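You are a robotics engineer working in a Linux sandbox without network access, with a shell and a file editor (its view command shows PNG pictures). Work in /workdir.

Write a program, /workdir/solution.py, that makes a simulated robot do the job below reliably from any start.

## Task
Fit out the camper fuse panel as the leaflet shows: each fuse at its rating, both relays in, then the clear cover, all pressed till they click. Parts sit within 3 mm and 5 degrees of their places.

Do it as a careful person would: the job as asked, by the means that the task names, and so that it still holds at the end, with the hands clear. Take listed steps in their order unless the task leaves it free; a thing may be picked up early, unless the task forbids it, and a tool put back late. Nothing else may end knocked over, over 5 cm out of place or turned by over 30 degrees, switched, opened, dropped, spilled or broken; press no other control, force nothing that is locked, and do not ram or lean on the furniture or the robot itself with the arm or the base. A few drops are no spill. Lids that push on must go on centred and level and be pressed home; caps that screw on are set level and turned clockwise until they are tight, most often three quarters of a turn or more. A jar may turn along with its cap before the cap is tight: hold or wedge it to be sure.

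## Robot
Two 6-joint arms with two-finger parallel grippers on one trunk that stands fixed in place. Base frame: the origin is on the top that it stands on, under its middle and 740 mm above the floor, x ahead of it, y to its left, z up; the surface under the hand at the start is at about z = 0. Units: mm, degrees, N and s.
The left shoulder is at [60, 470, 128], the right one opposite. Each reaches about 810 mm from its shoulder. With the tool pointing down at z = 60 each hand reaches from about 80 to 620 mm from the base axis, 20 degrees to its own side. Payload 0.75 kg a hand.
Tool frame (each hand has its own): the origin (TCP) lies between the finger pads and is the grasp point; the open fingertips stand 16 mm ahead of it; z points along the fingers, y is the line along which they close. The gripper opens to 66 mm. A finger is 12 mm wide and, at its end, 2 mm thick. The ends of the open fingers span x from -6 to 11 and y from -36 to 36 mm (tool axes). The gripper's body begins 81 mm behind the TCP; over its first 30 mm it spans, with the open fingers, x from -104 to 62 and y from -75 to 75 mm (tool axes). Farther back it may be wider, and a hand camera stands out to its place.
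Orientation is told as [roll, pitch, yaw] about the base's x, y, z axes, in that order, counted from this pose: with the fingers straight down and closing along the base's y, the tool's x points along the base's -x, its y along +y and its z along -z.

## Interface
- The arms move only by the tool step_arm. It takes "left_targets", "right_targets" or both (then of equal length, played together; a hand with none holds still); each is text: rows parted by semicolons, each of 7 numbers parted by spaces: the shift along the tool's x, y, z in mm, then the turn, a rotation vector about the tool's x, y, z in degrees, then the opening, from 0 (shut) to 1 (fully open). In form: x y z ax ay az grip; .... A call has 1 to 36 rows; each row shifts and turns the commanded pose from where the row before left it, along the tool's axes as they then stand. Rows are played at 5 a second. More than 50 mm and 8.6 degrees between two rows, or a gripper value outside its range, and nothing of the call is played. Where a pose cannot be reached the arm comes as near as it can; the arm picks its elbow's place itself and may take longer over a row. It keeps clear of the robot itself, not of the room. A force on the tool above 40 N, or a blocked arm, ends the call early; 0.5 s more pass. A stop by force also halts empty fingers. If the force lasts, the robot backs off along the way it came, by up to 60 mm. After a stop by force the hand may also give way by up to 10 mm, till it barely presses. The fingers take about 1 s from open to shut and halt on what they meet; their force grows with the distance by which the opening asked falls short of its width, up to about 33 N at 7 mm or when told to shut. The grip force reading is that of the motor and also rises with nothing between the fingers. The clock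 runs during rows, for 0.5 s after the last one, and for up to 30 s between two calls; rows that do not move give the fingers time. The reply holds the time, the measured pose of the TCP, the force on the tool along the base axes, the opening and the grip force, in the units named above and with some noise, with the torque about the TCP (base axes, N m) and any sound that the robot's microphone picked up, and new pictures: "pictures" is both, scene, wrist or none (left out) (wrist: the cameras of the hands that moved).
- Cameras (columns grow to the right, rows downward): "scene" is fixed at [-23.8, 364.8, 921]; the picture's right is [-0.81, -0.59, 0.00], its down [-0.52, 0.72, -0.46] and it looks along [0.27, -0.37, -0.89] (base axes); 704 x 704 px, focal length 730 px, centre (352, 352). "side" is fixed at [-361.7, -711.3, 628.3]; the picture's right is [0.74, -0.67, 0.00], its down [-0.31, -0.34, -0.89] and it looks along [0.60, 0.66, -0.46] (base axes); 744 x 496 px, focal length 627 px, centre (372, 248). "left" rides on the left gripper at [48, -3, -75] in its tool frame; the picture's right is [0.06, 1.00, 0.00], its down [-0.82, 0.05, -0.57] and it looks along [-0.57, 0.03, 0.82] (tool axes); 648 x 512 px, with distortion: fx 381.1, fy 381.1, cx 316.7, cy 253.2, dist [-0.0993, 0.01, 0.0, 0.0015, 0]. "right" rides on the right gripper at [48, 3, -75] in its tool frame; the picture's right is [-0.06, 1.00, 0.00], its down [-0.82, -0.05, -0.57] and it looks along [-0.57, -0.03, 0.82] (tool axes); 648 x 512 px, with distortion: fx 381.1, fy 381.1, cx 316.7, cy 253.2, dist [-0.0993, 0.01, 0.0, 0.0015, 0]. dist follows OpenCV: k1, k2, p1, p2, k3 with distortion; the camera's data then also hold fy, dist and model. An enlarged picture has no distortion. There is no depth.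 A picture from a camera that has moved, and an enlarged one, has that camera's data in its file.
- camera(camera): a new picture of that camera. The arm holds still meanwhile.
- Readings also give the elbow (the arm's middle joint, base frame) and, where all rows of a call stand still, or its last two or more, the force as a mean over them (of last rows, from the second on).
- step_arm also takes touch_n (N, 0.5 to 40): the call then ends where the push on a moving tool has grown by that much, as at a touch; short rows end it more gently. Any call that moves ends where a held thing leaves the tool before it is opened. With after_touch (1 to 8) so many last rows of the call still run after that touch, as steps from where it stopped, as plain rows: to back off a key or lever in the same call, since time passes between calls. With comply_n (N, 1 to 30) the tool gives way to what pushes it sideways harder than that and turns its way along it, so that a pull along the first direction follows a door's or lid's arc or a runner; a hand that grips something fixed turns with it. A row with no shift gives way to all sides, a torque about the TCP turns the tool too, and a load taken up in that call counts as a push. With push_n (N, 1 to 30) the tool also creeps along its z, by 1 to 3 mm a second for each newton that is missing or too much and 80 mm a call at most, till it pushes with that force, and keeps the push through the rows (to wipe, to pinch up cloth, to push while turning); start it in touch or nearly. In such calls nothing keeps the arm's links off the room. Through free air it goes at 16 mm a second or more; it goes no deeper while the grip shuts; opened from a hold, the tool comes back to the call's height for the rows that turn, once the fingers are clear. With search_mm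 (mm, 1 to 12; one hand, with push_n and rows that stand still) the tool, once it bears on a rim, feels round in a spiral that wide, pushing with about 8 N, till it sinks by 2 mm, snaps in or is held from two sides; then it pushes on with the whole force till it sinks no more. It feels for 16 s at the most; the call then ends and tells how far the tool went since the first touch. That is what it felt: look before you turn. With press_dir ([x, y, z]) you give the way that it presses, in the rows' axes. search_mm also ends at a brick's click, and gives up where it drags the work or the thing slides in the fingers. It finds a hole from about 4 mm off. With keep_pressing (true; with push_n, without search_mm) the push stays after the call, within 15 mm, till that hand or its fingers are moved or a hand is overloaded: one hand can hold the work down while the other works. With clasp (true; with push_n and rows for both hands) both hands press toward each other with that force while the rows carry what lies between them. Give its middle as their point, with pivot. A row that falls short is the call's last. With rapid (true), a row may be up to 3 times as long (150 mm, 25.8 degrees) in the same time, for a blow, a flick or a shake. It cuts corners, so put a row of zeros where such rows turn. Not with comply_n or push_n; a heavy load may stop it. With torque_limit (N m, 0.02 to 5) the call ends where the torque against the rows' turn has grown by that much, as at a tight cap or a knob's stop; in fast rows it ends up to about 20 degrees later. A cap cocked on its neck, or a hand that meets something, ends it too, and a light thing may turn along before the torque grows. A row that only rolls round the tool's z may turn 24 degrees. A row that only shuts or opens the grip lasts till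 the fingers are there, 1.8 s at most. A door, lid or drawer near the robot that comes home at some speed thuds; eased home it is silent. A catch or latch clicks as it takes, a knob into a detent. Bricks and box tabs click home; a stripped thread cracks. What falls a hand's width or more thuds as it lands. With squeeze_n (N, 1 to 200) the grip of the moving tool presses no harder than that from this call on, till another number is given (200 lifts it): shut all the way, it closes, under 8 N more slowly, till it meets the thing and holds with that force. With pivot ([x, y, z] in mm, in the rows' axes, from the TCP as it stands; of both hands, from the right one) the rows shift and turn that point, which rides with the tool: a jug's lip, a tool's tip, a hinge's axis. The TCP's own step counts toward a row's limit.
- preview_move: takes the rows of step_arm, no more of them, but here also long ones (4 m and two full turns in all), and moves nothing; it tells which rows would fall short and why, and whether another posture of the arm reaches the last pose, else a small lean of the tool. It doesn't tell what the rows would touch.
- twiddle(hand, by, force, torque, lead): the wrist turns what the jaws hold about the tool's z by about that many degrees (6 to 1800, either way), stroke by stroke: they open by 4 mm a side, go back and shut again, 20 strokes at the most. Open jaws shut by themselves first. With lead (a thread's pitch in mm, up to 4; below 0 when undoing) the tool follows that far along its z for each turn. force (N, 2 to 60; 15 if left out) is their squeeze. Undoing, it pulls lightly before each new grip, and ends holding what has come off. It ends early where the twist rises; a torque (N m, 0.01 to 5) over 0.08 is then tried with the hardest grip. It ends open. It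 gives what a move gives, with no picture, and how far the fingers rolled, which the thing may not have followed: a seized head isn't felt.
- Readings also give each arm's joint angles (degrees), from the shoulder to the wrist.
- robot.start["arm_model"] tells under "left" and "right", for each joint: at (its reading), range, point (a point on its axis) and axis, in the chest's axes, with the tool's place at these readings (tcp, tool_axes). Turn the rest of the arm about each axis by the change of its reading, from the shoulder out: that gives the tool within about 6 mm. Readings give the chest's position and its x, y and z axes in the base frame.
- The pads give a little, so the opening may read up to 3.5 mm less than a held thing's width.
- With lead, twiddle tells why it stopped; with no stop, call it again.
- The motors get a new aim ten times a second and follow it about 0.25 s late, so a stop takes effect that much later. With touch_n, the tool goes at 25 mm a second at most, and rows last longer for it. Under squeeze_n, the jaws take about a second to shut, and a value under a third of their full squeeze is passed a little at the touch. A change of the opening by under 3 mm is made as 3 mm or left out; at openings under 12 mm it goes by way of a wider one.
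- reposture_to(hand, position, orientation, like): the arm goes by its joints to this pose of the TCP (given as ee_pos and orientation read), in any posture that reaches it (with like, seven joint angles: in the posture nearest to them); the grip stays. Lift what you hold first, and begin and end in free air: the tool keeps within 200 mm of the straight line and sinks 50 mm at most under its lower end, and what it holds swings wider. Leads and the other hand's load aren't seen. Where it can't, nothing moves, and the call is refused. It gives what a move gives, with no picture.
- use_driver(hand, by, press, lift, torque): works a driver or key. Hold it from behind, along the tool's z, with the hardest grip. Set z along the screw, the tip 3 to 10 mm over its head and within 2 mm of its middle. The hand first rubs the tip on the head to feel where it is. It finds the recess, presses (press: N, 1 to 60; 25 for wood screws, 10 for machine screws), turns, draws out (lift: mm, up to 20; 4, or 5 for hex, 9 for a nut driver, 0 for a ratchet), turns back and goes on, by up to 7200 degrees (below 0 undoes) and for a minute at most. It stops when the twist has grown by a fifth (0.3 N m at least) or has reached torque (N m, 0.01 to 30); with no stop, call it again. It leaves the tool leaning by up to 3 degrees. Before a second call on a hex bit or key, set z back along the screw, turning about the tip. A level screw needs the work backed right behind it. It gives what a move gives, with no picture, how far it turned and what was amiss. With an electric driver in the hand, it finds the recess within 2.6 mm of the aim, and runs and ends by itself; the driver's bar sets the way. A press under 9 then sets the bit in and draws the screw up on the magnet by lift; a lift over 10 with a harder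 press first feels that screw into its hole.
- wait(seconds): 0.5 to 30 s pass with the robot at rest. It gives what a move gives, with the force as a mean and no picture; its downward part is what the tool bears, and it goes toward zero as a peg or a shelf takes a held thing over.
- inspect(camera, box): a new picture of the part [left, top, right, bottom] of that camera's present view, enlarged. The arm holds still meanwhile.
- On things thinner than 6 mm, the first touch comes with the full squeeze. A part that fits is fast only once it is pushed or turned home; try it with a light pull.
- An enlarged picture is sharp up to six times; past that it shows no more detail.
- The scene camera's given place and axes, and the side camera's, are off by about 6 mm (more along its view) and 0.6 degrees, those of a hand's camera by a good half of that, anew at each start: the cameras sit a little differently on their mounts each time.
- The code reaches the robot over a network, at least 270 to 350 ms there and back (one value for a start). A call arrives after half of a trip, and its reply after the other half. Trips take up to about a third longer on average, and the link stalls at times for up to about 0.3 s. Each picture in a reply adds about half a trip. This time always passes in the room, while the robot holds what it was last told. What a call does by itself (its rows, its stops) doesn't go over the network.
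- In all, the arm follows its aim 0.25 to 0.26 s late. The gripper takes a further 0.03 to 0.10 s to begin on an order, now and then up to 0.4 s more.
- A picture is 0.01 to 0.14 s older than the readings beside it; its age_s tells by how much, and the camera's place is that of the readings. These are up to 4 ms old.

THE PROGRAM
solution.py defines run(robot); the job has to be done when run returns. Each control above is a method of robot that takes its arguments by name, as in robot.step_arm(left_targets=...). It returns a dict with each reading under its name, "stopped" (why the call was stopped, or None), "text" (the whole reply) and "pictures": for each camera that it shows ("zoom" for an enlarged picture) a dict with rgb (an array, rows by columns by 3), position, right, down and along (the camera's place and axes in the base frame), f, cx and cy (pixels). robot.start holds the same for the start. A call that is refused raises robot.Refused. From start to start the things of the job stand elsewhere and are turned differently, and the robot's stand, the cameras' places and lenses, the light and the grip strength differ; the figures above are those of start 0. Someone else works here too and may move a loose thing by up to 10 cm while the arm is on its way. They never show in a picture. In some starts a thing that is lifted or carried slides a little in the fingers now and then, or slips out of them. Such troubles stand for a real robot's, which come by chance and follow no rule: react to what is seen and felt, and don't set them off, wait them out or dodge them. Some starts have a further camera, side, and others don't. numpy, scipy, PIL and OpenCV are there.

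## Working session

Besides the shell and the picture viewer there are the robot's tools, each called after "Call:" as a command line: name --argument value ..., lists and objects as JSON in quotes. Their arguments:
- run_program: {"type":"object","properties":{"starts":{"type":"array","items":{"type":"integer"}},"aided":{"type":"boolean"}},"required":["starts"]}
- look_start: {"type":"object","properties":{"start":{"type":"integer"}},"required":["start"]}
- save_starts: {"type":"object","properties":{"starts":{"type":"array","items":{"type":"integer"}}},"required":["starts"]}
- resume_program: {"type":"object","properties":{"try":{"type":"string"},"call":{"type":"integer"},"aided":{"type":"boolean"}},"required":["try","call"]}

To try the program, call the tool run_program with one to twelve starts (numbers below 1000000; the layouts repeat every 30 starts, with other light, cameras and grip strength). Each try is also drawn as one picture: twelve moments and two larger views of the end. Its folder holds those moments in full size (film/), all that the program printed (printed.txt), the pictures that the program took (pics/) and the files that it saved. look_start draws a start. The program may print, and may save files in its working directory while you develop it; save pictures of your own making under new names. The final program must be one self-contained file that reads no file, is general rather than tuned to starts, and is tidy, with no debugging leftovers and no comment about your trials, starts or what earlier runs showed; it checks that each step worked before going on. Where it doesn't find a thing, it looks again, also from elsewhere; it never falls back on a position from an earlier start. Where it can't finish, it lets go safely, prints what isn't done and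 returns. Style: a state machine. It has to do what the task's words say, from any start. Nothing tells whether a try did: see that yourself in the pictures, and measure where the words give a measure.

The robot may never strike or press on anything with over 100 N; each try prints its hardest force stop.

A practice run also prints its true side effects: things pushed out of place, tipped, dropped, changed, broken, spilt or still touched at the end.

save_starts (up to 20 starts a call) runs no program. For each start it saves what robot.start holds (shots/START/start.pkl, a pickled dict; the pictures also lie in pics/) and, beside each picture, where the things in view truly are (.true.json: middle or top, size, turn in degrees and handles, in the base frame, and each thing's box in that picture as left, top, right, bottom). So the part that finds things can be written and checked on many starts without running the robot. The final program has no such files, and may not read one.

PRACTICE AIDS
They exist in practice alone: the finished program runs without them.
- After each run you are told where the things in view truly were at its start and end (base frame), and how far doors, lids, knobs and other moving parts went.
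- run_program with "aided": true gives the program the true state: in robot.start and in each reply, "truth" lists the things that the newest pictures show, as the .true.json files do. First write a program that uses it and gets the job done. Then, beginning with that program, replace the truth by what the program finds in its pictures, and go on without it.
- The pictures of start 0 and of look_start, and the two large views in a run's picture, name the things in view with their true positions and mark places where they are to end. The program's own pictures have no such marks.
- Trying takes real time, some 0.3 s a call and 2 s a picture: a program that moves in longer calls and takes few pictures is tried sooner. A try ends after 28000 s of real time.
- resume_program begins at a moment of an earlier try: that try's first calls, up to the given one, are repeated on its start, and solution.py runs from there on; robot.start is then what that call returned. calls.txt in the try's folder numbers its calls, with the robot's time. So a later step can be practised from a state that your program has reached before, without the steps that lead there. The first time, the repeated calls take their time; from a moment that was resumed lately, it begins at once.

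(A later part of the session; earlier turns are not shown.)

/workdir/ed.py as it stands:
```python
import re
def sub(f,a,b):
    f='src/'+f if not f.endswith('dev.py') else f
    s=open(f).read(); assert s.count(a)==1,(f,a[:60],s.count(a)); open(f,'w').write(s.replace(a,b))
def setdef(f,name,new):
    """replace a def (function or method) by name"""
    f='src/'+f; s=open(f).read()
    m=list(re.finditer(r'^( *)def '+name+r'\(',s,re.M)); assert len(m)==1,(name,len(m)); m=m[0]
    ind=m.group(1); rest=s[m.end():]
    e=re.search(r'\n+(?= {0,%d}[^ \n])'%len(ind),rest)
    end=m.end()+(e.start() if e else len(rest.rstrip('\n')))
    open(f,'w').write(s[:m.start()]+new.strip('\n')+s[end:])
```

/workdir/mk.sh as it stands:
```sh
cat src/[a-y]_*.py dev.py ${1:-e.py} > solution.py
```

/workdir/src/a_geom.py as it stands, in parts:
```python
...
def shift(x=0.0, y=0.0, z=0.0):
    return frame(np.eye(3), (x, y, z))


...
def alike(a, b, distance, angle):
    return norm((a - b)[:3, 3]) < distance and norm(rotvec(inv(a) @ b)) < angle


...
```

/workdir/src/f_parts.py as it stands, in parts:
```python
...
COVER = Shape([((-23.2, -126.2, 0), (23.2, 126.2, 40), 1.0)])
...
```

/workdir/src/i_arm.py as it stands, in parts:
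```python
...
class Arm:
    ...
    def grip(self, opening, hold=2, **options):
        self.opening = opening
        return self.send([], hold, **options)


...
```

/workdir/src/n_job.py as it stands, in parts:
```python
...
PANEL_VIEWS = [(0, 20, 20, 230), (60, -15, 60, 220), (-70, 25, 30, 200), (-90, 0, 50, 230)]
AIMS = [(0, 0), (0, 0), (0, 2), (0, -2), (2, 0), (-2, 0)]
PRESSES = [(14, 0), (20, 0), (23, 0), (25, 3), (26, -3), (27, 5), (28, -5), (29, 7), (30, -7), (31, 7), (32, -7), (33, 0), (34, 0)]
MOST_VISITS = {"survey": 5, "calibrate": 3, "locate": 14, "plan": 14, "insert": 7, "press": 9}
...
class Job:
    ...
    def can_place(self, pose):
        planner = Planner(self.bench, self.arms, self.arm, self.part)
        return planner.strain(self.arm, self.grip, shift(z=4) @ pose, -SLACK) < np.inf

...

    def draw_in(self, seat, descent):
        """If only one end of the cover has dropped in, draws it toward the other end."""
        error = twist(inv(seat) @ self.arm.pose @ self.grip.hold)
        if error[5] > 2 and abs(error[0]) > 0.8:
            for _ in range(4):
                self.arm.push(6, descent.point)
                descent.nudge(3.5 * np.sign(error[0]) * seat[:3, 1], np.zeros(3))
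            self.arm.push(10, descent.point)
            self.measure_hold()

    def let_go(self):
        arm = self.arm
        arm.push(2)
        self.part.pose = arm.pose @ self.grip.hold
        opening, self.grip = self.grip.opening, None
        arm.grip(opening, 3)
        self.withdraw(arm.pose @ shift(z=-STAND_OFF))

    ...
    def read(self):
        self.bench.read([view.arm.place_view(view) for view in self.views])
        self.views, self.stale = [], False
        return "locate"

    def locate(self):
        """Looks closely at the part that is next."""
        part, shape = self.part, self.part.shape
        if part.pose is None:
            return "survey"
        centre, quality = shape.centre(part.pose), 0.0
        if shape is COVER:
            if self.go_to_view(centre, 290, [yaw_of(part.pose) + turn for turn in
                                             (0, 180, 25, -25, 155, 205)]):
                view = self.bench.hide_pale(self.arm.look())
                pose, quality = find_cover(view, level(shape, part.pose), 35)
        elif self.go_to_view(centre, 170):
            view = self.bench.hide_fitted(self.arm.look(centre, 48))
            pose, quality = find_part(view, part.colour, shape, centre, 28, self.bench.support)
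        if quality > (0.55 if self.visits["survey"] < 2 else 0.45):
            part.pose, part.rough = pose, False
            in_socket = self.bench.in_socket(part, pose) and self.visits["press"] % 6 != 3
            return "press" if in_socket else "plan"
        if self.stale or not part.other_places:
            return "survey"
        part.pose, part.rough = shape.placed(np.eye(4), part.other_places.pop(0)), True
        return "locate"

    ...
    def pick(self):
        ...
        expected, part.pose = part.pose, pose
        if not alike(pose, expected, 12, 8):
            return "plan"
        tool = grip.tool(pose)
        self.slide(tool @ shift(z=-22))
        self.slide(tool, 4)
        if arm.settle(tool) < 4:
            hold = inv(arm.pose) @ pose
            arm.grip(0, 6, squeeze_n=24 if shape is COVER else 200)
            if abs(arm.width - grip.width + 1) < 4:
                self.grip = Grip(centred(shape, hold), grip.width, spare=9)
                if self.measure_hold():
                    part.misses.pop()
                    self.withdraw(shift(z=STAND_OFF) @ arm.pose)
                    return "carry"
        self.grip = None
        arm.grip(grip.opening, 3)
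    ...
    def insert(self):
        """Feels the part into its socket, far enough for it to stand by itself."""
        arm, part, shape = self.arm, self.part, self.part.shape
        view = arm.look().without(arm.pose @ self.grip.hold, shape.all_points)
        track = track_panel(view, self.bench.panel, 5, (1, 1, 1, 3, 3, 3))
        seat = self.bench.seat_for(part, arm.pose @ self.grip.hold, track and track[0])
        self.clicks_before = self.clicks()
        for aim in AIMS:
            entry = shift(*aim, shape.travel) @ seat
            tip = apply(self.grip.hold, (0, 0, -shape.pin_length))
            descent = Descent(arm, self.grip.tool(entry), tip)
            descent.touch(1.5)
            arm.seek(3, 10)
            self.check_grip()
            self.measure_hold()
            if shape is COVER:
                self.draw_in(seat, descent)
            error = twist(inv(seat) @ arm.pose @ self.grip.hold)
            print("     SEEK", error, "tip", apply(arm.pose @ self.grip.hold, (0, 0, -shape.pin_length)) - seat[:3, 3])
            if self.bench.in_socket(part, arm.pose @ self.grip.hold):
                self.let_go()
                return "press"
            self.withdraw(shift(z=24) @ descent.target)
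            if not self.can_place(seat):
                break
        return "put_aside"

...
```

```bash
cd /workdir; cat src/i_arm.py src/j_room.py src/k_bench.py
```

```text
# ---------------------------------------------------------------------------
# An arm: what its readings are off by, and moves that allow for its friction
# ---------------------------------------------------------------------------
FULL_OPENING = 66.0
PAD = np.array([4.9, 0.0, 8.0])
# Edges of the finger on the +y side, from its inner face: tip, inner back, outer front.
FINGER_EDGES = np.array([[(11.3, 0.1, 16.2), (-1.6, 0.0, 16.0)],
                         [(-1.6, 0.0, 16.0), (-16.6, 4.2, -24.8)],
                         [(9.4, 4.7, 10.0), (15.4, 17.75, -20.0)]])
KNUCKLE = np.array([(21, 8, -52), (21, 120, -52), (-35, 9, -75), (-35, 120, -75)])
OFFSET_SIGMA = np.array([2.0, 0.4, 0.4, 4.0, 3.0, 3.0])
MOUNT_SIGMA = np.array([0.3, 0.3, 0.3, 3.0, 3.0, 4.0])
FINGER_MOUNT_SIGMA = np.array([0.3, 0.3, 0.3, 0.4, 0.3, 0.6])
STAND_SIGMA = np.array([0.15, 0.15, 0.15, 1.0, 1.0, 1.0])
JOINT_FRICTION = np.array([0.12, 0.8, 0.42, 0.05, 0.2, 0.15])
STIFFNESS = np.array([3.0, 4.0, 4.0, 1.5, 1.5, 0.3])  # N m per degree
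PUSH_GAIN = np.array([0.5, 0.5, 0.75])


def fingertip(tool):
    """The lowest point of the shut fingers: the middle of their end, or its edge if they lean."""
    return np.array([4.9 - 6.0 * np.clip(8 * tool[2, 0], -1, 1), 0.0, 16.0])


class Halted(Exception):
    """A move through what should have been free air was stopped."""


class Arm:
    def __init__(self, robot, side):
        self.robot, self.side = robot, side
        start = robot.start
        self.linkage = Linkage(start["arm_model"][side], start["chest position"])
        self.reply = start
        self.command = read_pose(start, side)
        self.opening = FULL_OPENING
        self.optics = View(start["pictures"][side])
        self.lens = inv(self.command) @ self.optics.told
        self.offsets = np.zeros(6)
        self.mount, self.mount_prior = np.zeros(6), (np.zeros(6), MOUNT_SIGMA)
        self.stand = np.zeros(6)
        self.lag = {1: JOINT_FRICTION.copy(), -1: -JOINT_FRICTION}
        self.sightings = []
        self.clicks = 0
        self.adrift = False
        self.bench_colour = WOOD

    # --- where it is -------------------------------------------------------
    def angles(self, pose):
        return self.linkage.joints(pose, strict=False)

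    def true_pose(self, q):
        return untwist(self.stand) @ self.linkage.pose(q + self.offsets)

    def joints_for(self, pose, **limits):
        """The readings at which the tool truly has this pose; None if out of reach."""
        q = self.linkage.joints(inv(untwist(self.stand)) @ pose, **limits)
        return None if q is None else q - self.offsets

    @property
    def q(self):
        return self.angles(read_pose(self.reply, self.side))

    @property
    def pose(self):
        return self.true_pose(self.q)

    @property
    def width(self):
        return self.reply[self.side + "_grip_width"]

    @property
    def force(self):
        return np.array(self.reply[self.side + "_force"])

    @property
    def camera(self):
        return untwist(self.mount) @ self.lens

    def place_view(self, view):
        """Gives a picture of this hand its camera's true pose, and marks the fingers in it."""
        view.arm, view.q = self, self.angles(view.told @ inv(self.lens))
        view.tool = self.true_pose(view.q)
        view.pose, view.bench = view.tool @ self.camera, self.bench_colour
        view.hidden[:] = 0
        for side in (-1, 1):
            finger = view.tool @ np.diag([1.0, side, 1.0, 1.0]) @ shift(y=view.width / 2)
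            margin = view.focal[0] * 0.012
            view.hide(finger, np.vstack([FINGER_EDGES.reshape(-1, 3), (21.8, 31.7, -52)]), margin)
            view.hide(finger, np.vstack([FINGER_EDGES[1], KNUCKLE]) + [0, 1, 0], margin)
        return view

    def look(self, point=None, radius=0.0):
        """A picture of the hand's camera: all of it, or enlarged round a point in the room."""
        if point is None:
            picture = self.robot.camera(camera=self.side)["pictures"][self.side]
        else:
            point, size = apply(inv(self.pose @ self.camera), point), self.optics.size
            half = np.clip(radius * self.optics.focal[0] / max(point[2], 30), 50, size.min() / 2)
            middle = np.clip(self.optics.project(point), half, size - half)
            box = [int(edge) for edge in (*(middle - half), *(middle + half))]
            picture = self.robot.inspect(camera=self.side, box=box)["pictures"]["zoom"]
        view = View(picture)
        view.width = self.width
        return self.place_view(view)

    def find_fingers(self, views):
        """Learns how the camera sits on its mount from the open fingers' outline."""
        image = np.max([np.log(view.grey + 20) for view in views], axis=0)
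        points, directions, middles = [], [], []
        for side in (-1, 1):
            edges = (FINGER_EDGES + [0, views[0].width / 2, 0]) * [1, side, 1]
            for (a, b), count in zip(edges, (6, 10, 10)):
                points += list(a + np.outer(np.linspace(0.15, 0.85, count), b - a))
                directions += [(b - a) / norm(b - a)] * count
                middles += [edges.mean((0, 1))] * count
        points, directions, middles = map(np.array, (points, directions, middles))
        view = copy.copy(views[0])
        view.pose, view.hidden = np.eye(4), np.zeros_like(view.hidden)
        pose = np.eye(4)
        for reach in (40, 25, 12, 6, 4):
            pixels, normals, values, shown = cross_profiles(view, image, inv(self.lens) @ pose,
                                                            points, directions, reach, middles)
            offsets, good = best_steps(values[:, 2:] - values[:, :-2], shown, 0.25)
            view.pose = self.lens
            pose, error, _ = solve_pose(view, pose, points[good],
                                        (pixels + offsets[:, None] * normals)[good], normals[good],
                                        np.eye(4), MOUNT_SIGMA, reach * 0.15)
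            view.pose = np.eye(4)
        if (abs(error) < 0.7).sum() > 0.7 * len(points):
            self.mount = twist(inv(pose))
            self.mount_prior = (self.mount.copy(), FINGER_MOUNT_SIGMA)

    # --- moving ------------------------------------------------------------
    def send(self, poses, hold=0, **options):
        """Plays a path of commanded poses, then `hold` still rows."""
        grip = float(np.clip(self.opening / FULL_OPENING, 0, 1))
        steps = []
        for pose in poses:
            step = twist(inv(self.command) @ pose)
            parts = int(max(norm(step[:3]) / 8.0, norm(step[3:]) / 45.0)) + 1
            path = [self.command @ untwist(step * i / parts) for i in range(parts + 1)]
            steps += [twist(inv(a) @ b) for a, b in zip(path, path[1:])]
            self.command = pose
        steps += [np.zeros(6)] * hold
        for first in range(0, len(steps), 36):
            rows = ";".join(" ".join(f"{value:.3f}" for value in (*step[3:], *step[:3], grip))
                            for step in steps[first:first + 36])
            self.reply = self.robot.step_arm(**{self.side + "_targets": rows}, **options)
            sounds = " ".join(line for line in self.reply["text"].splitlines() if "heard:" in line)
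            self.clicks += sounds.count("snap") + sounds.count("click") - sounds.count("pop")
            if self.reply["stopped"]:
                self.command = read_pose(self.reply, self.side)
                break
        return self.reply

    def follow(self, path, hold=1, learn=True):
        """Goes through joint readings, leading each joint by what it has been seen to lag."""
        begin = self.q
        lead = self.angles(self.command) - begin
        poses, turning_point, heading = [], begin.copy(), np.zeros(6)
        for q in path:
            moved = abs(q - turning_point) > 0.04
            heading[moved] = np.sign(q - turning_point)[moved]
            turning_point[moved] = q[moved]
            wanted = np.where(heading > 0, self.lag[1], np.where(heading < 0, self.lag[-1], lead))
            poses.append(self.linkage.pose(q + wanted))
        if not self.send(poses, hold)["stopped"] and learn:
            lag = self.angles(self.command) - self.q
            for sense in (1, -1):
                slid = (heading == sense) & (abs(self.q - begin) > 0.15)
                stuck = (heading == sense) & ~slid & (sense * (lag - self.lag[sense]) > 0)
                change = np.where(slid, 0.6, 1.0 * stuck) * (lag - self.lag[sense])
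                self.lag[sense] += np.clip(change, -0.7, 0.7)
        return self.reply

    def line(self, target, step=12.0):
        """Joint readings along the straight way to a true pose."""
        here = self.pose
        way = twist(inv(here) @ target)
        count = int(max(norm(way[3:]) / step, norm(way[:3]) / 5.0)) + 1
        return [self.joints_for(between(here, target, i / count), strict=False)
                for i in range(1, count + 1)]

    def move(self, target, step=12.0, learn=True):
        return self.follow(self.line(target, step), learn=learn)

    def settle(self, target, within=0.8):
        for _ in range(3):
            if norm(self.pose[:3, 3] - target[:3, 3]) > within:
                self.move(target, 3)
        return norm(self.pose[:3, 3] - target[:3, 3])

    def push(self, force, point=PAD, aside=(0, 0, 0)):
        """Leads the joints so that they push straight down at a point of the tool.

        Waist, shoulder and elbow go by the force read; the wrist goes by its stiffness alone.
        """
        q, wanted = self.q, force * UP - aside
        tool, places, axes = self.linkage.chain(q)
        lead = self.angles(self.command) - q
        excess = np.cross(axes, places[-1] - places) @ ((self.force - wanted) * PUSH_GAIN) / 1000
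        load = np.cross(axes, apply(tool, point) - places) @ wanted / 1000
        lead[:3] += excess[:3] / STIFFNESS[:3]
        lead[3:] = ((self.lag[1] + self.lag[-1]) / 2 - load / STIFFNESS)[3:]
        return self.send([self.linkage.pose(q + lead)], 2)

    def seek(self, reach, force):
        """Feels round in a spiral for a socket under the tool, and pushes into it."""
        down = [float(value) for value in self.command[:3, :3].T @ -UP]
        if not self.send([], 3, push_n=force, search_mm=reach, press_dir=down)["stopped"]:
            # The search has shifted the robot's aim by an unknown way; a touch stop draws it in.
            aim = self.command
            self.send([shift(z=0.7 * i) @ aim for i in range(1, 9)], touch_n=0.5)
            self.command = frame(aim[:3, :3], self.reply[self.side + "_ee_pos"])
            self.adrift = True

    def anchor(self):
        """Sets the robot's aim to the one kept here, if they may differ. For free air only."""
        if self.adrift:
            self.adrift = False
            angles = Rotation.from_matrix(self.command[:3, :3] @ TOOL_DOWN).as_euler("xyz", degrees=True)
            self.reply = self.robot.reposture_to(
                hand=self.side, position=self.command[:3, 3].tolist(), orientation=angles.tolist(),
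                like=list(self.reply[self.side + "_joint angles"]))

    def grip(self, opening, hold=2, **options):
        self.opening = opening
        return self.send([], hold, **options)


def calibrate(arms, panel):
    """Fits the arms' joint offsets and camera mounts, and the panel's pose, to all sightings."""
    arms = [arm for arm in arms if arm.sightings]

    def misfit(x):
        pose = flat(*x[:3])
        terms = []
        for arm, own in zip(arms, x[3:].reshape(-1, 3, 6)):
            offsets, mount, stand = own
            camera, base = untwist(mount) @ arm.lens, inv(pose) @ untwist(stand)
            terms += [offsets / OFFSET_SIGMA, (mount - arm.mount_prior[0]) / arm.mount_prior[1],
                      stand / STAND_SIGMA]
            terms += [weight @ twist(inv(base @ arm.linkage.pose(q + offsets) @ camera @ seen))
                      for q, seen, weight in arm.sightings]
        return np.concatenate(terms)

    first = np.concatenate([[panel[0, 3], panel[1, 3], yaw_of(panel)]]
                           + [np.r_[arm.offsets, arm.mount, arm.stand] for arm in arms])
    x = least_squares(misfit, first, loss="soft_l1", f_scale=2.0, max_nfev=15, ftol=1e-4).x
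    for arm, own in zip(arms, x[3:].reshape(-1, 3, 6)):
        arm.offsets, arm.mount, arm.stand = own.copy()
    return flat(*x[:3])


def sighting(view, pose, firmness):
    """What one picture tells of the panel: joint readings, pose in the camera, weight."""
    spread = 4 * inv(firmness) + np.diag([0.06, 0.1, 0.05, 0.25, 0.25, 0.25]) ** 2
    return view.q, inv(view.pose) @ pose, np.linalg.cholesky(inv(spread)).T


# ---------------------------------------------------------------------------
# Keeping clear: the hand as points, and what stands in the room as blocks
# ---------------------------------------------------------------------------
# Sections of a finger: z, its x from and to, its thickness, and the room it is given.
FINGER_SECTIONS = [(16, -3, 11.5, 2, 0), (10, -6, 12, 4.7, 0), (2, -8, 13, 8.2, 0.5),
                   (-8, -11, 14, 12.5, 1), (-20, -16, 16, 18, 2), (-35, -22, 18, 24, 3),
                   (-52, -28, 22, 32, 4), (-68, -35, 22, 40, 5)]


@functools.lru_cache(maxsize=None)
def hand_points(opening):
    """Points on the hand in the tool's axes, each with the room it needs as a fourth number."""
    fingers = [(x, side * (opening / 2 + y), z, room)
               for z, back, front, thickness, room in FINGER_SECTIONS for side in (-1, 1)
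               for x in np.linspace(back, front, 3) for y in (0, thickness)]
    body = np.vstack([surface_points((-104, -75, -111), (62, 75, -81), 31),
                      surface_points((-104, -35, -160), (62, 35, -130), 60),
                      surface_points((-35, -35, -235), (35, 35, -190), 80)])
    return np.vstack([fingers, np.c_[body, np.full(len(body), 7.0)]])


class Blocks:
    """Obstacles, each given by a pose and its low and high corner."""

    def __init__(self, blocks):
        poses, low, high = (np.array(column, float) for column in zip(*blocks))
        self.turns = poses[:, :3, :3]
        self.middles = poses[:, :3, 3] + np.einsum("nij,nj->ni", self.turns, (low + high) / 2)
        self.halves = (high - low) / 2

    def gaps(self, points):
        """Each point's distance from the nearest block; below 0 inside one."""
        beyond = abs((points - self.middles[:, None]) @ self.turns) - self.halves[:, None]
        return (norm(np.maximum(beyond, 0), axis=2) + np.minimum(beyond.max(axis=2), 0)).min(0)

    def room_for(self, pose, points):
        return (self.gaps(apply(pose, points[:, :3])) - points[:, 3]).min()

# ---------------------------------------------------------------------------
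# What is known of the bench
# ---------------------------------------------------------------------------
class Bench:
    def __init__(self, arms):
        self.panel = self.leaflet = self.wood = None
        self.holders = []
        self.parts = parts_in_order()
        self.spare = Part("spare fuse", "purple", FUSE, None)
        self.robot_blocks = [(np.eye(4), (-48, -48, 0), (48, 48, 75)),
                             (np.eye(4), (-25, -25, 0), (25, 25, 1000))]
        self.robot_blocks += [(shift(*arm.linkage.shoulder[:2]), (-110, -105, 0), (105, 105, 25))
                              for arm in arms]

    def blocks(self, without=None):
        found = [(np.eye(4), (-2000, -2000, -200), (2000, 2000, 0))] + self.robot_blocks
        if self.panel is not None:
            found += [(self.panel, low, high) for low, high in PANEL_BOXES]
        if self.leaflet is not None:
            found += [(self.leaflet @ LEAFLET_SLOPE, (-4, -218, 0), (10, 218, 302)),
                      (self.leaflet, (110, -218, 0), (200, 218, 215))]
        found += [(pose, shape.low, shape.high) for shape, pose in self.holders]
        for part in self.parts + [self.spare]:
            if part is without or part.pose is None:
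                continue
            shape = part.shape
            if part.rough and shape is not COVER:
                half = 11 if shape is FUSE else 20
                found.append((flat(*part.pose[:2, 3], 0), (-half, -half, 0), (half, half, 44)))
            else:
                found.append((part.pose, shape.all_points.min(axis=0), shape.high))
        return Blocks(found)

    def support(self, point):
        """The height of the bench, a holder or the panel under a point."""
        tops = [(self.panel, low, high) for low, high in PANEL_BOXES[:2]]
        tops += [(pose, shape.low, shape.high) for shape, pose in self.holders]
        heights = [0.0]
        for pose, low, high in tops:
            local = apply(inv(pose), point)[:2]
            if (local > low[:2]).all() and (local < high[:2]).all():
                heights.append(high[2])
        return max(heights)

    def is_bare(self, points):
        """Whether bare wood was seen under all these points."""
        rows, columns = np.rint((points[:, :2] - [MAP_X[0], MAP_Y[0]]) / CELL).astype(int).T
        inside = (rows >= 0) & (rows < len(MAP_X)) & (columns >= 0) & (columns < len(MAP_Y))
        return inside.all() and self.wood[rows, columns].min() > 0

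    def seat_for(self, part, pose, panel=None):
        """Of a part's seated poses, the one that is turned most like this pose."""
        seat = (self.panel if panel is None else panel) @ part.seat
        return max((seat @ twin for twin in part.shape.twins),
                   key=lambda other: np.trace((inv(other) @ pose)[:3, :3]))

    def in_socket(self, part, pose):
        error = twist(inv(self.seat_for(part, pose)) @ pose)
        highest = error[5] + (part.shape is COVER) * COVER.high[1] * abs(np.radians(error[0]))
        return (norm(error[:3]) < 12 and norm(error[3:5]) < (9 if part.shape is COVER else 5.5)
                and -4 < error[5] and highest < part.shape.travel - 3)

    def hide_fitted(self, view):
        for part in self.parts:
            if part.fitted:
                view.hide(part.pose, part.shape.points, 4)
        return view

    def hide_pale(self, view):
        """Marks the things that could be taken for the cover."""
        view.hide(self.panel, LABEL, 4)
        if self.leaflet is not None:
            view.hide(self.leaflet, LEAFLET_POINTS, 8)
        return self.hide_fitted(view)

    def find_leaflet(self, views):
        score, pose = spot_area(bench_map(views, "white", 0), np.array([0, -212]),
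                                np.array([30, 212]), range(-42, 43, 3))
        if score > 0.25:
            self.leaflet = pose

    def read(self, views):
        """Finds where the loose things are in pictures that together show the bench."""
        for view in views:
            for pose, low, high in self.robot_blocks[:1] + self.robot_blocks[2:]:
                view.hide(pose, corners(low, high), 3)
            view.hide(self.panel, LABEL, 4)
            self.hide_fitted(view)
        self.find_leaflet(views)
        for view in views:
            self.hide_pale(view)
        self.wood = blur(bench_map(views, "wood", 0), 2)
        self.find_holders(views)
        self.find_loose_parts(views)

    def outline(self):
        """For each cell of the map, whether it lies within the bench's top."""
        wood = cv2.morphologyEx((self.wood > 0.3).astype(np.uint8), cv2.MORPH_OPEN, disc(8))
        return stencil(wood.shape[::-1], [np.argwhere(wood)[:, ::-1]] if wood.any() else []) > 0

    def find_holders(self, views):
        brown = bench_map(views, "brown", 18)
        cells = np.stack(np.meshgrid(MAP_X, MAP_Y, [10.0], indexing="ij"), -1).reshape(-1, 3)
        self.holders = []
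        for shape in (FUSE_HOLDER, RELAY_HOLDER):
            score, pose = spot_area(brown, shape.low[:2], shape.high[:2], range(0, 180, 3))
            if score > 0.3:
                self.holders.append((shape, pose))
                covered = Blocks([(pose, shape.low, shape.high)]).gaps(cells) < 5
                brown[covered.reshape(brown.shape)] = -1

    def find_loose_parts(self, views):
        cover = self.parts[-1]
        if not cover.fitted:
            clear = np.where(self.outline(), bench_map(views, "clear", 20), np.float32(-0.5))
            score, pose = spot_area(clear, COVER.low[:2], COVER.high[:2], range(0, 180, 3))
            cover.pose, cover.rough = pose if score > 0.25 else None, True
        loose = [part for part in self.parts[:-1] + [self.spare] if not part.fitted]
        for colour in dict.fromkeys(part.colour for part in loose):
            alike = [part for part in loose if part.colour == colour]
            if colour == "grey":
                views = [view.without(cover.pose, COVER.points) for view in views]
            places = spot_patches(views, colour, *((12, 18) if colour == "grey" else (8, 30)))
            places = [place for _, place in sorted(places, key=lambda item: -self.odds(*item))]
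            for part in alike:
                part.rough = True
                part.pose = part.shape.placed(np.eye(4), places.pop(0)) if places else None
            for part in alike:
                part.other_places = places[:3]

    def odds(self, score, place):
        """A loose part is likely on a holder, and unlikely on the panel or far from it."""
        score *= {0: 1, HOLDER_Z: 2}.get(self.support(place), 0.3)
        return score / (1 + (norm(place[:2] - self.panel[:2, 3]) / 330) ** 6)
```

```bash
cd /workdir; cat src/l_plan.py src/m_moves.py dev.py e.py sm.py
```

```text
# ---------------------------------------------------------------------------
# Choosing an arm and a grip, and a place to set a part down if one grip can't do
# ---------------------------------------------------------------------------
STEEPEST = 56.0
STAND_OFF = 35.0
PROUD = 5.0
GOOD_ENOUGH = 4.0
TOPPLE = 12.0
SLACK = 3.0  # allowed for a part that is set down a little off its place


class Grip:
    """`hold` is the part's pose in the tool's axes."""

    def __init__(self, hold, width, cost=0.0, spare=14):
        self.hold, self.width, self.cost = hold, width, cost
        self.opening = int(width + spare)

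    def tool(self, pose):
        return pose @ inv(self.hold)


@functools.lru_cache(maxsize=None)
def grips_for(shape, up):
    """The grips on a shape that rests with `up`, in its own axes, pointing up."""
    up = np.array(up) / norm(up)
    lowest = (shape.points @ up).min()
    tips = np.array([(x, 0, 16) for x in FINGER_SECTIONS[0][1:3]])
    angles = (0, 10, 20) if shape is COVER else (0, 10, 20, 28, 35, 45, 55, 70, 90, 135, 145, 180)
    found = []
    for axis, angle, flip in itertools.product((0, 1), {*angles, *(-a for a in angles)}, (1, -1)):
        closing = flip * np.eye(3)[axis]
        ahead = rot(angle * np.eye(3)[axis]) @ -UP
        width = shape.size[axis]
        if (width > FULL_OPENING - 10 or abs(closing @ up) > 0.5
                or -ahead @ up < np.cos(np.radians(STEEPEST))):
            continue
        turn = np.c_[np.cross(closing, ahead), closing, ahead]
        for along in (0, -30, 30) if shape is COVER else (0,):
            pad = np.array([0, along, shape.high[2] - {FUSE: 8, RELAY: 12, COVER: 13}[shape]])
            tool = frame(turn, pad) @ shift(*-PAD)
            raised = max(0.0, lowest + 0.8 - (apply(tool, tips) @ up).min())
            cost = abs(along) / 40 + (3 if width < 15 else 0) + (0.3 if axis else 0)
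            tool = shift(*(raised * up)) @ tool
            found.append(Grip(inv(tool), width, cost))
            if -ahead @ up > 0.99:
                found.append(Grip(inv(tool), width, cost + 1, spare=7))
            if -ahead @ up > 0.99 and shape is RELAY:
                found += [Grip(inv(tool @ shift(z=-15)), width, cost + 2 + 1 / spare, spare)
                          for spare in (7, 12)]
    return found


def lean_of(tool):
    return np.degrees(np.arccos(np.clip(-tool[2, 2], -1, 1)))


def awkwardness(arm, tool, slack=0):
    """How badly a tool pose suits an arm; infinite if it is out of reach, or within `slack` of it."""
    q = arm.joints_for(tool, margin=7 + slack, longest=592 - 2 * slack)
    if q is None or q[4] < 14 + slack:
        return np.inf
    return ramp(q[2], 50, 30) + ramp(q[4], 35, 14) + (lean_of(tool) / 40) ** 2


def strain(arm, tool, opening, blocks, slack):
    """The cost of working at a tool pose, with the ways to it from above and from behind."""
    if lean_of(tool) > STEEPEST + 1:
        return np.inf
    cost = awkwardness(arm, tool, slack)
    if cost < np.inf:
        cost = max(cost, awkwardness(arm, shift(z=STAND_OFF) @ tool, slack),
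                   awkwardness(arm, tool @ shift(z=-STAND_OFF), slack))
    if cost < np.inf:
        room = min(blocks.room_for(tool @ shift(z=-back), hand_points(opening)) for back in (0, 12))
        cost += 0 if room > 0 else 3 - 2 * room if room > 0.7 * slack - 2.5 else np.inf
    return cost


class Plan:
    """Which arm takes a part how, and the pose to which it brings it."""

    def __init__(self, cost=np.inf, arm=None, grip=None, target=None):
        self.cost, self.arm, self.grip, self.target = cost, arm, grip, target
        self.final = False


class Planner:
    def __init__(self, bench, arms, active, part):
        self.bench, self.arms, self.active, self.part = bench, arms, active, part
        self.shape = part.shape
        self.blocks = bench.blocks(without=part)
        self.goals = [shift(z=PROUD) @ bench.panel @ part.seat @ twin for twin in self.shape.twins]
        self.endings, self.standings = {}, {}

    def grips(self, pose):
        return grips_for(self.shape, tuple(pose[2, :3].round(1)))

    def strain(self, arm, grip, pose, slack=0):
        tool = grip.tool(pose)
        misses = sum(other is arm and alike(tool, missed, 15, 15) for other, missed in self.part.misses)
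        return strain(arm, tool, grip.opening, self.blocks, slack) + 0.8 * misses ** 2

    def ending(self, arm, grip):
        if (arm, grip) not in self.endings:
            self.endings[arm, grip] = min(((self.strain(arm, grip, goal), goal) for goal in self.goals),
                                          key=lambda item: item[0])
        return self.endings[arm, grip]

    def direct(self, pose, slack=0):
        """The best way from this pose into the panel with one grip."""
        best = Plan()
        for arm, grip in itertools.product(self.arms, self.grips(pose)):
            cost, goal = self.ending(arm, grip)
            cost += grip.cost + (0 if arm is self.active else 0.4)
            if cost < best.cost:
                cost += self.strain(arm, grip, pose, slack)
                if cost < best.cost:
                    best = Plan(cost, arm, grip, goal)
        best.final = True
        return best

    def stands(self):
        """Poses in which the part could stand upright, each with the cost of going on from it."""
        return [(rest, self.direct(rest, SLACK).cost)
                for station in itertools.islice(self.stations(), 12)
                for rest in station if rest[2, 2] > 0.9]

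    def standing(self, arm, grip):
        """The cost of standing the part up with this grip, and of going on from there."""
        if (arm, grip) not in self.standings:
            self.standings[arm, grip] = min(
                [self.strain(arm, grip, shift(z=2) @ rest, 1) + onward
                 for rest, onward in self.stands if onward < np.inf], default=np.inf)
        return self.standings[arm, grip]

    def prospect(self, pose):
        """The cost of going on from this pose: into the panel, or else by standing it up."""
        if any(alike(pose, other, 25, 20) for other in self.part.rests):
            return np.inf
        if self.shape is FUSE and pose[2, 2] > 0.9:
            return TOPPLE
        cost = self.direct(pose, SLACK).cost
        if cost == np.inf and self.shape is RELAY and abs(pose[2, 2]) < 0.5:
            cost = 3 + min([self.strain(arm, grip, pose, SLACK) + self.standing(arm, grip)
                            for arm in self.arms for grip in self.grips(pose)
                            if grip.hold[2, 2] < -0.5 and self.standing(arm, grip) < np.inf],
                           default=np.inf)
        return cost

    def stations(self):
        """For each of some bare places, nearest first, the poses in which the part could rest."""
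        shape, here = self.shape, self.shape.centre(self.part.pose)
        turns = [(0, 0, 0), (90, 0, 0), (-90, 0, 0), (0, 90, 0), (0, -90, 0)]
        rests = [frame(turn) for turn in turns[:{COVER: 1, FUSE: 3, RELAY: 5}[shape]]]
        ring = np.array([turn_z(yaw)[:, 0] * r for yaw in range(0, 360, 30) for r in (0, 32)])
        places = [np.array([x, y, 0.0]) for x in range(140, 480, 40) for y in range(-480, 340, 40)]
        for place in sorted(places, key=lambda place: norm(place - here)):
            if self.bench.is_bare(place + ring) and self.blocks.gaps(place + ring + 15 * UP).min() > 12:
                poses = [shape.placed(flat(0, 0, yaw) @ rest, place)
                         for rest in rests for yaw in range(0, 360, 30)]
                yield [shift(z=-apply(pose, shape.all_points)[:, 2].min()) @ pose for pose in poses]

    def by_station(self, picks, best):
        """Improves on a plan by setting the part down on the way, with one of these picks."""
        for tried, station in enumerate(self.stations()):
            if not picks or tried > 40 or (tried > 6 and best.cost < picks[0][0] + GOOD_ENOUGH + 1):
                break
            for rest in station:
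                usable = [pick for pick in picks if lean_of(pick[2].tool(rest)) < STEEPEST]
                onward = 1.5 + self.prospect(rest) if usable else np.inf
                for cost, arm, grip in usable:
                    if cost + onward < best.cost:
                        cost += onward + self.strain(arm, grip, shift(z=2) @ rest)
                        if cost < best.cost:
                            best = Plan(cost, arm, grip, rest)
        return best if best.cost < np.inf else None

    def plan(self):
        pose = self.part.pose
        best = self.direct(pose)
        if best.cost < GOOD_ENOUGH:
            return best
        self.part.rests.append(pose)
        picks = [(self.strain(arm, grip, pose) + grip.cost, arm, grip)
                 for arm in self.arms for grip in self.grips(pose)]
        picks.sort(key=lambda pick: pick[0])
        return self.by_station([pick for pick in picks if pick[0] < np.inf], best)

# ---------------------------------------------------------------------------
# Getting about
# ---------------------------------------------------------------------------
RELUCTANCE = [0.1, 2.0, 0.1, 0.5, 0.1, 0.1]  # to use a joint for fine moves
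# Ways round obstacles: how far the hand rises, and how far it draws back to its shoulder.
DETOURS = [(0, 0), (30, 0), (65, 0), (65, 60), (120, 0), (120, 90), (190, 60), (150, 180), (230, 180)]


def joint_path(arm, stops, pace):
    """Joint readings, one for each row, that ease from each stop to the next."""
    path = []
    for a, b in zip(stops, stops[1:]):
        way = twist(inv(arm.linkage.pose(a)) @ arm.linkage.pose(b))
        rows = max(abs(b - a).max() / 4.5, norm(way[:3]) / 4.5, norm(way[3:]) / 24) / pace
        count = int(rows + 1.5 * min(rows, 1)) + 1
        path += [a + (b - a) * (1 - np.cos(np.pi * i / count)) / 2 for i in range(1, count + 1)]
    return path


def path_room(arm, path, blocks, points):
    """The least room to spare along a path; less is asked for near its ends."""
    poses = [arm.true_pose(q) for q in path]
    room = []
    for q, pose in zip(path, poses):
        elbow, wrist = arm.linkage.chain(q)[1][2:4]
        forearm = np.linspace(elbow, wrist, 6)
        room.append(min(blocks.room_for(pose, points), blocks.gaps(forearm).min() - 35))
    places = np.array([pose[:3, 3] for pose in poses])
    wanted = np.min([np.full(len(path), 15.0)] + [
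        room[end] - 1 + 0.25 * norm(places - places[end], axis=1) for end in (0, -1)], axis=0)
    return (room - wanted).min()


def travel(arm, target, blocks, load=None):
    """Takes the hand, and the points of its load, to a pose by a way that is clear."""
    points = hand_points(int(max(arm.width, arm.opening)))
    if load is not None:
        points = np.vstack([points, np.c_[load, np.zeros(len(load))]])
    first, last = arm.q, arm.joints_for(target, strict=False)
    best = (-np.inf, None)
    for rise, back in DETOURS:
        stops = [first]
        for pose in (arm.pose, target) if rise else ():
            inward = (arm.linkage.shoulder - pose[:3, 3]) * [1, 1, 0]
            via = shift(*(inward / norm(inward) * min(back, norm(inward) - 200) + rise * UP)) @ pose
            stops.append(arm.joints_for(via, strict=False, longest=592))
        if any(q[4] < 5 for q in stops[1:]):
            continue
        path = joint_path(arm, stops + [last], 1.0 if load is None else 0.75)
        room = path_room(arm, [first] + path, blocks, points)
        if room > best[0]:
            best = (room, path)
        if room >= 0:
            break
    if arm.follow(best[1], hold=2)["stopped"] or norm((arm.pose - target)[:3, 3]) > 20:
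        raise Halted


def aimed(arm, point, distance, yaw, tilt):
    """The tool pose from which the hand's camera sees a point clear of the fingers."""
    tool = tool_pose((0, 0, 0), yaw, tilt)
    camera = tool @ arm.camera
    ray = camera[:3, :3] @ (0, -0.36, 1)
    return shift(*(point - camera[:3, 3] - ray / norm(ray) * distance)) @ tool


def nearest_pose(arms, active, poses_for, blocks, opening, room):
    """Of some tool poses, the arm and pose that are easiest to get to; None if there are none."""
    best = (np.inf, None)
    for arm in arms:
        for tool in poses_for(arm):
            cost = awkwardness(arm, tool)
            if cost < best[0]:
                cost += abs(arm.joints_for(tool) - arm.q).max() / 150 if arm is active else 1.5
                if cost < best[0] and blocks.room_for(tool, hand_points(opening)) > room:
                    best = (cost, (arm, tool))
    return best[1]


class Descent:
    """Brings a point of the tool straight down onto its place.

    The joints stick and slip, so the command is only ever shifted by what is still missing.
    """

    def __init__(self, arm, target, point):
        self.arm, self.target, self.point = arm, target, point

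    @property
    def offset(self):
        return apply(self.arm.pose, self.point) - apply(self.target, self.point)

    @property
    def height(self):
        return self.offset[2]

    def nudge(self, way, turn):
        """Shifts the command so as to move the point this way and turn the tool by this much."""
        arm = self.arm
        tool, places, axes = arm.linkage.chain(arm.q)
        levers = np.cross(axes, apply(tool, self.point) - places)
        motion = np.vstack([np.radians(levers.T), 0.5 * axes.T, np.diag(RELUCTANCE)])
        turns = np.linalg.lstsq(motion, np.r_[way, 0.5 * turn, np.zeros(6)], rcond=None)[0]
        if arm.send([arm.linkage.pose(arm.angles(arm.command) + turns)], 1)["stopped"]:
            raise Halted

    def touch(self, lowest=0.6):
        """Lowers the point till it is at this height over its place, or something stops it."""
        arm = self.arm
        for height in (22, 12) if self.height < 22 else (12,):
            if arm.move(shift(z=height) @ self.target, 5)["stopped"]:
                raise Halted
        unloaded, unspent = arm.force[2], 0.0
        for _ in range(16):
            before = self.offset
            if before[2] < lowest or unspent > 7 or (unspent > 2 and arm.force[2] > max(unloaded, 2) + 8):
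                break
            step = 2.5 if before[2] > 6 else 1.5
            self.nudge(np.r_[-0.7 * before[:2], -step], 0.3 * rotvec(self.target @ inv(arm.pose)))
            sunk = before[2] - self.height
            unspent = max(0.0, unspent + step - 2 * sunk)


# ======== development only ========
import pickle,os,sys,types,time,glob,json
np.set_printoptions(suppress=True,precision=2,linewidth=200)
_m=types.ModuleType('sol'); sys.modules['sol']=_m
for _n,_c in list(globals().items()):
    if isinstance(_c,type) and _n in('View','Arm','Linkage','Bench','Part','Grip','Plan','Job','Blocks','Descent','Shape'): _c.__module__='sol'; setattr(_m,_n,_c)
SHAPES=dict(FUSE=FUSE,RELAY=RELAY,COVER=COVER,FUSE_HOLDER=FUSE_HOLDER,RELAY_HOLDER=RELAY_HOLDER)
class Spy:
    def __init__(s,r,n=0): s.r,s.n,s.start,s.Refused,s.t,s.truth=r,n,r.start,r.Refused,0,{}
    def __getattr__(s,k):
        f=getattr(s.r,k)
        def g(**kw):
            s.n+=1
            try: x=f(**kw)
            except s.Refused as e: print('   !!REFUSED',k,e); raise
            s.t=x.get('t',s.t)
            for t in x.get('truth',[]) or []: s.truth.setdefault(t['name'],[]).append((s.n,t))
            ex=[l for l in x['text'].split('\n') if l and not l.startswith(('t:','left_','right_','left j','right j','chest','pict','stops so far')) ]
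            if ex and k in('step_arm','reposture_to'): print('   !!',s.n,k[:4],[e.replace('the commanded pose is now the measured one','').replace('since the first touch','')[:100] for e in ex])
            return x
        return g
class Pk(pickle.Pickler):
    def persistent_id(s,o):
        if isinstance(o,Spy): return 'robot'
        if isinstance(o,Shape): return [k for k,v in SHAPES.items() if v is o][0]
    def reducer_override(s,o):
        if isinstance(o,View):
            d=dict(o.__dict__); d['rgb']=cv2.imencode('.png',o.rgb.astype(np.uint8))[1]; d['grey']=None; d['hidden']=np.packbits(o.hidden)
            return _mkview,(),d,None,None,_setview
        return NotImplemented
def _mkview(): return View.__new__(View)
def _setview(v,d):
    v.__dict__.update(d); v.rgb=cv2.imdecode(d['rgb'],1).astype(np.float32); v.grey=v.rgb.mean(2); v.hidden=np.unpackbits(d['hidden'])[:v.grey.size].reshape(v.grey.shape)
for _f in(_mkview,_setview): _f.__module__='sol'; setattr(_m,_f.__name__,_f)
def save(o,f):
    with open(f,'wb') as h: Pk(h).dump(o)
def load(f,robot=None):
    class U(pickle.Unpickler):
        def persistent_load(s,k): return robot if k=='robot' else SHAPES[k]
    return U(open(f,'rb')).load()
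def light(a):
    b=copy.copy(a); b.optics=None; b.sightings=[]; b.reply={k:v for k,v in a.reply.items() if k not in('pictures','truth')}; return b
SPY=None
def watch(name,fmt):
    f=globals()[name]
    def g(*a,**k):
        r=f(*a,**k); print('    ',name,fmt(r,*a,**k)); return r
    globals()[name]=g
def install(robot):
    global SPY
    SPY=robot; os.makedirs('st',exist_ok=True)
    import builtins; _lf=open('log.txt','w')
    def _pr(*a,**k):
        builtins.print(*a,file=_lf,flush=True)
        if a and str(a[0]).startswith('Not done'): builtins.print(*a)
    globals()['print']=_pr
    step=Job.step
    def mystep(s,state):
        for a in s.arms: a.reply={k:v for k,v in a.reply.items() if k not in('pictures','truth')}
        save((s,state),f'st/{SPY.n:04d}_{state}.pkl')
        print(f'[{SPY.n}] t={SPY.t:.0f} {state} {s.part.name if s.part else ""} {s.arm.side if s.arm else ""}',flush=True)
        t0=time.process_time()
        try: r=getattr(s,state)()
        except (Halted,Dropped,s.robot.Refused) as e:
            import traceback; print('   EXC',type(e).__name__,[f'{x.name}:{x.lineno}' for x in traceback.extract_tb(e.__traceback__)][1:],s.arm.pose[:3,3],s.arm.width)
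            class J: 
                robot=s.robot
            def boom(): raise e
            setattr(s,state,boom)
            try: r=step(s,state)
            finally: delattr(s,state)
        if state=='plan' and s.plan_made:
            p=s.plan_made; sg=lambda T:int(round(lean_of(T)*np.sign(-T[2,0]+1e-6)))
            print('     plan',p.arm.side,sg(p.grip.tool(s.part.pose)),'>',sg(p.grip.tool(p.target)),'open',p.grip.opening,'cost %.1f'%p.cost,'final' if p.final else ('station',p.target[:3,3],p.target[2,:3]),'cpu %.1f'%(time.process_time()-t0))
        if state=='calibrate' and s.bench.panel is not None:
            print('     panel',twist(s.bench.panel))
            for a in s.arms: print('     ',a.side,len(a.sightings),a.offsets,a.mount,a.mount_prior[1][3]<1,'resid',np.array([twist(inv(s.bench.panel)@a.true_pose(q)@a.camera@seen) for q,seen,w in a.sightings]).std(0))
        if state=='read':
            b=s.bench; print('     leaflet',None if b.leaflet is None else twist(b.leaflet@shift(96.5))[2:5],'holders',[twist(p)[2:5] for _,p in b.holders],[(p.colour,None if p.pose is None else p.pose[:2,3].round(),len(p.other_places)) for p in b.parts if not p.fitted])
        return r
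    Job.step=mystep
    look=Arm.look
    def mylook(s,*a,**k):
        v=look(s,*a,**k); v.n=SPY.n; w=copy.copy(v); w.arm=light(s); save(w,f'st/v{SPY.n:04d}.pkl'); return v
    Arm.look=mylook
    watch('find_part',lambda r,v,*a:f'v{v.n} q={r[1]:.2f} {a[1].centre(r[0])} up {r[0][2,:3]} moved {a[1].centre(r[0])-a[2]}')
    watch('find_cover',lambda r,v,g,*a:f'v{v.n} q={r[1]:.2f} {twist(r[0])} moved {twist(inv(g)@r[0])}')
    watch('find_again',lambda r,v,c,sh,p:f'v{SPY.n} q={LASTQ[0]:.2f} fill={LASTQ[1]:.2f} '+('None' if r is None else str(twist(inv(p)@r))))
    watch('find_held',lambda r,v,c,sh,p:f'v{SPY.n} q={LASTQ[0]:.2f} w={v.width} '+('None' if r is None else str(twist(inv(p)@r))))
    tp=track_panel
    def mytp(v,g,reach,sigma):
        r=tp(v,g,reach,sigma)
        if reach<10: print('     panel here',f'v{v.n}',None if r is None else (len(r[1]),twist(inv(g)@r[0])))
        return r
    globals()['track_panel']=mytp
    touch,push=Descent.touch,Arm.push
    def mytouch(s,*a):
        n=SPY.n; LASTQ[2]=s; touch(s,*a); print('     touch',SPY.n-n,s.offset,'F',s.arm.force,'rot',rotvec(s.arm.pose@inv(s.target)))
    def mypush(s,f,*a):
        r=push(s,f,*a); tool,places,axes=s.linkage.chain(s.q)
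        print(f'       {"F" if f>7 else "f"}{f} {LASTQ[2].offset} {s.force} lead',s.angles(s.command)-s.q,'rot',rotvec(s.pose@inv(LASTQ[2].target))); return r
    Descent.touch,Arm.push=mytouch,mypush
    settle=Arm.settle
    def mysettle(s,t,*a):
        r=settle(s,t,*a); print('     settle',s.pose[:3,3]-t[:3,3],'F',s.force); return r
    Arm.settle=mysettle
    ag=Arm.grip
    def mygrip(s,o,*a,**k):
        r=ag(s,o,*a,**k)
        if k: print('     grip',s.width,s.reply[s.side+'_grasp_force'])
        return r
    Arm.grip=mygrip
LASTQ=[0,0,None]
_fp,_mt=Finder.fit,Finder.match
def _myfit(*a,**k):
    r=_fp(*a,**k); LASTQ[0]=r[1]; return r
def _mymatch(*a,**k):
    r=_mt(*a,**k); LASTQ[1]=r[1]; return r
Finder.fit,Finder.match=_myfit,_mymatch
def resume(robot,run,n,state=None):
    f=sorted(glob.glob(f'/workdir/runs/{run}/st/{n:04d}_{state or "*"}.pkl'),key=os.path.getmtime)[0]
    spy=Spy(robot,n); install(spy); job,state=load(f,spy)
    for a in job.arms: a.__dict__.setdefault('clicks',0); a.__dict__.setdefault('adrift',False)
    for p in job.bench.parts: p.__dict__.setdefault('rests',[]); p.__dict__.setdefault('misses',[])
    job.__dict__.setdefault('clicks_before',0)
    return job,state
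def run(robot):
    spy=Spy(robot); install(spy); Job(spy).run()
def run(robot):
    job,state=resume(robot,'033_start11',412,'plan')
    while state!='insert': state=job.step(state)
    panel=job.bench.panel.copy(); arm=job.arm; keep=Job.let_go
    def lift(job):
        job.withdraw(shift(z=30)@job.grip.tool(job.bench.seat_for(job.part,arm.pose@job.grip.hold))); job.measure_hold()
    Job.let_go=lift
    for d in [(0,0,0),(0,5,0),(0,-5,0),(3,0,0),(-3,0,0),(2,4,0.6),(0,0,1.0)]:
        print('#### TRY',d); job.bench.panel=panel@flat(*d)
        r=job.step('insert'); print('#### ->',r)
        if r not in('press','put_aside'): return
    Job.let_go=keep; job.bench.panel=panel; job.run('insert')
import sys,re,os
import glob
for r in [os.path.basename(x) for a in sys.argv[1:] for x in sorted(glob.glob('runs/'+a+('' if '_' in a else '_*')))]:
    print('==',r); out=[]; line=''; F='F0'
    for l in open(f'runs/{r}/log.txt' if os.path.exists(f'runs/{r}/log.txt') else f'runs/{r}/printed.txt'):
        l=l.rstrip()
        m=re.match(r'\[(\d+)\] t=(\d+) (\w+) (.*?) ?(left|right)?$',l)
        if m:
            if m[3]=='next_part': out.append(line); line=''; continue
            if not line: line=f'{m[4]} t={m[2]}:'
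            if m[3] not in('plan','carry','read'): line+=f' {m[3][:3].upper()}{m[1]}'
        elif 'find_part' in l or 'find_cover' in l: line+=' q'+re.search(r'q=(\S+)',l)[1][1:]
        elif 'find_again' in l and 'None' in l: line+=' !again'
        elif 'find_held' in l:
            v=re.search(r'\[(.*)\]',l)
            if not v: line+=' !held'
            else:
                v=[float(x) for x in v[1].split()]; a=max(map(abs,v[:3])); b=max(map(abs,v[3:]))
                if a>4 or b>2.5: line+=f' slip({a:.0f}d,{b:.0f}mm)'
        elif l.strip().startswith('plan '): w=l.split(); line+=f' {w[1][0]}{w[2]}>{w[4]}/{w[8]}'+('' if 'final' in l else 'S')
        elif 'SEEK' in l: v=[float(x) for x in re.findall(r'-?\d+\.\d*',l)]; line+=f' seek({v[6]:.1f},{v[7]:.1f},z{v[5]:.1f})'
        elif 'PRESS' in l: w=l.split(); line+=f' h{float(w[2]):.1f}/{F}'; F='F0'
        elif re.match(r'\s+F\d',l): F=max(F,l.split()[0],key=lambda x:int(x[1:]))
        elif 'EXC' in l or 'REFUSED' in l or 'Not done' in l or 'Error' in l: line+=' <<'+l.strip()[:90]+'>>'
        elif '!!' in l:
            for k,t in(('snap','snap'),('pop','POP'),('thud','THUD'),('passed its limit','STOP'),('blocked','BLOCK'),('left the','LOST'),('repo','repo'),('as much as','t/o')):
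                if k in l.replace('stopped','') : line+=' '+t
    out.append(line); print('\n'.join(out))
```

```bash
cd /workdir; cp -r src src_bak3; : > e.py; cat > /tmp/e1.py <<'EOF'
from ed import *
s=open('src/n_job.py').read()
a=s.index('    def draw_in'); b=s.index('    def let_go')
open('src/n_job.py','w').write(s[:a]+s[b:])
sub('n_job.py','''            if shape is COVER:
                self.draw_in(seat, descent)
''','')
sub('n_job.py','AIMS = [(0, 0), (0, 0), (0, 2), (0, -2), (2, 0), (-2, 0)]','AIMS = [(0, 0), (0, 0), (0, 2), (0, -2), (2, 0), (-2, 0)]\nCOVER_AIMS = [(0, 0), (2.5, 0), (-2.5, 0), (0, 5), (0, -5)]')
sub('n_job.py','''        for aim in AIMS:
            entry''','''        aims = COVER_AIMS if shape is COVER else AIMS
        first_hold = self.grip.hold
        for _ in aims:
            aim = aims[self.visits["aim"] % len(aims)]
            self.visits["aim"] += 1
            entry''')
sub('n_job.py','''            if not self.can_place(seat):
                break''','''            if not (self.can_place(seat) and alike(self.grip.hold, first_hold, 7, 45)):
                break''')
EOF
python /tmp/e1.py; sed -n '/def insert/,/def press/p' src/n_job.py
```

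```text
    def insert(self):
        """Feels the part into its socket, far enough for it to stand by itself."""
        arm, part, shape = self.arm, self.part, self.part.shape
        view = arm.look().without(arm.pose @ self.grip.hold, shape.all_points)
        track = track_panel(view, self.bench.panel, 5, (1, 1, 1, 3, 3, 3))
        seat = self.bench.seat_for(part, arm.pose @ self.grip.hold, track and track[0])
        self.clicks_before = self.clicks()
        aims = COVER_AIMS if shape is COVER else AIMS
        first_hold = self.grip.hold
        for _ in aims:
            aim = aims[self.visits["aim"] % len(aims)]
            self.visits["aim"] += 1
            entry = shift(*aim, shape.travel) @ seat
            tip = apply(self.grip.hold, (0, 0, -shape.pin_length))
            descent = Descent(arm, self.grip.tool(entry), tip)
            descent.touch(1.5)
            arm.seek(3, 10)
            self.check_grip()
            self.measure_hold()
            error = twist(inv(seat) @ arm.pose @ self.grip.hold)
            print("     SEEK", error, "tip", apply(arm.pose @ self.grip.hold, (0, 0, -shape.pin_length)) - seat[:3, 3])
            if self.bench.in_socket(part, arm.pose @ self.grip.hold):
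                self.let_go()
                return "press"
            self.withdraw(shift(z=24) @ descent.target)
            if not (self.can_place(seat) and alike(self.grip.hold, first_hold, 7, 45)):
                break
        return "put_aside"

    def press(self):
```

```bash
cd /workdir; cat > /tmp/e1.py <<'EOF'
from ed import *
sub('n_job.py','AIMS = [(0, 0), (0, 0), (0, 2), (0, -2), (2, 0), (-2, 0)]\nCOVER_AIMS = [(0, 0), (2.5, 0), (-2.5, 0), (0, 5), (0, -5)]','AIMS = [(0, 0), (0, 0), (2.3, 0), (-2.3, 0), (0, 2.3), (0, -2.3)]')
sub('n_job.py','''        aims = COVER_AIMS if shape is COVER else AIMS
        first_hold = self.grip.hold
        for _ in aims:
            aim = aims[self.visits["aim"] % len(aims)]
            self.visits["aim"] += 1
            entry = shift(*aim, shape.travel) @ seat
''','''        first_hold = self.grip.hold
        for _ in AIMS:
            entry = seat @ shift(*AIMS[self.visits["aim"] % len(AIMS)], shape.travel)
            self.visits["aim"] += 1
''')
sub('n_job.py','arm.grip(0, 6, squeeze_n=24 if shape is COVER else 200)','arm.grip(0, 6, squeeze_n=28 if shape is COVER else 200)')
EOF
python /tmp/e1.py; sh mk.sh; python -c "import solution"
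```

```text
(no output)
```

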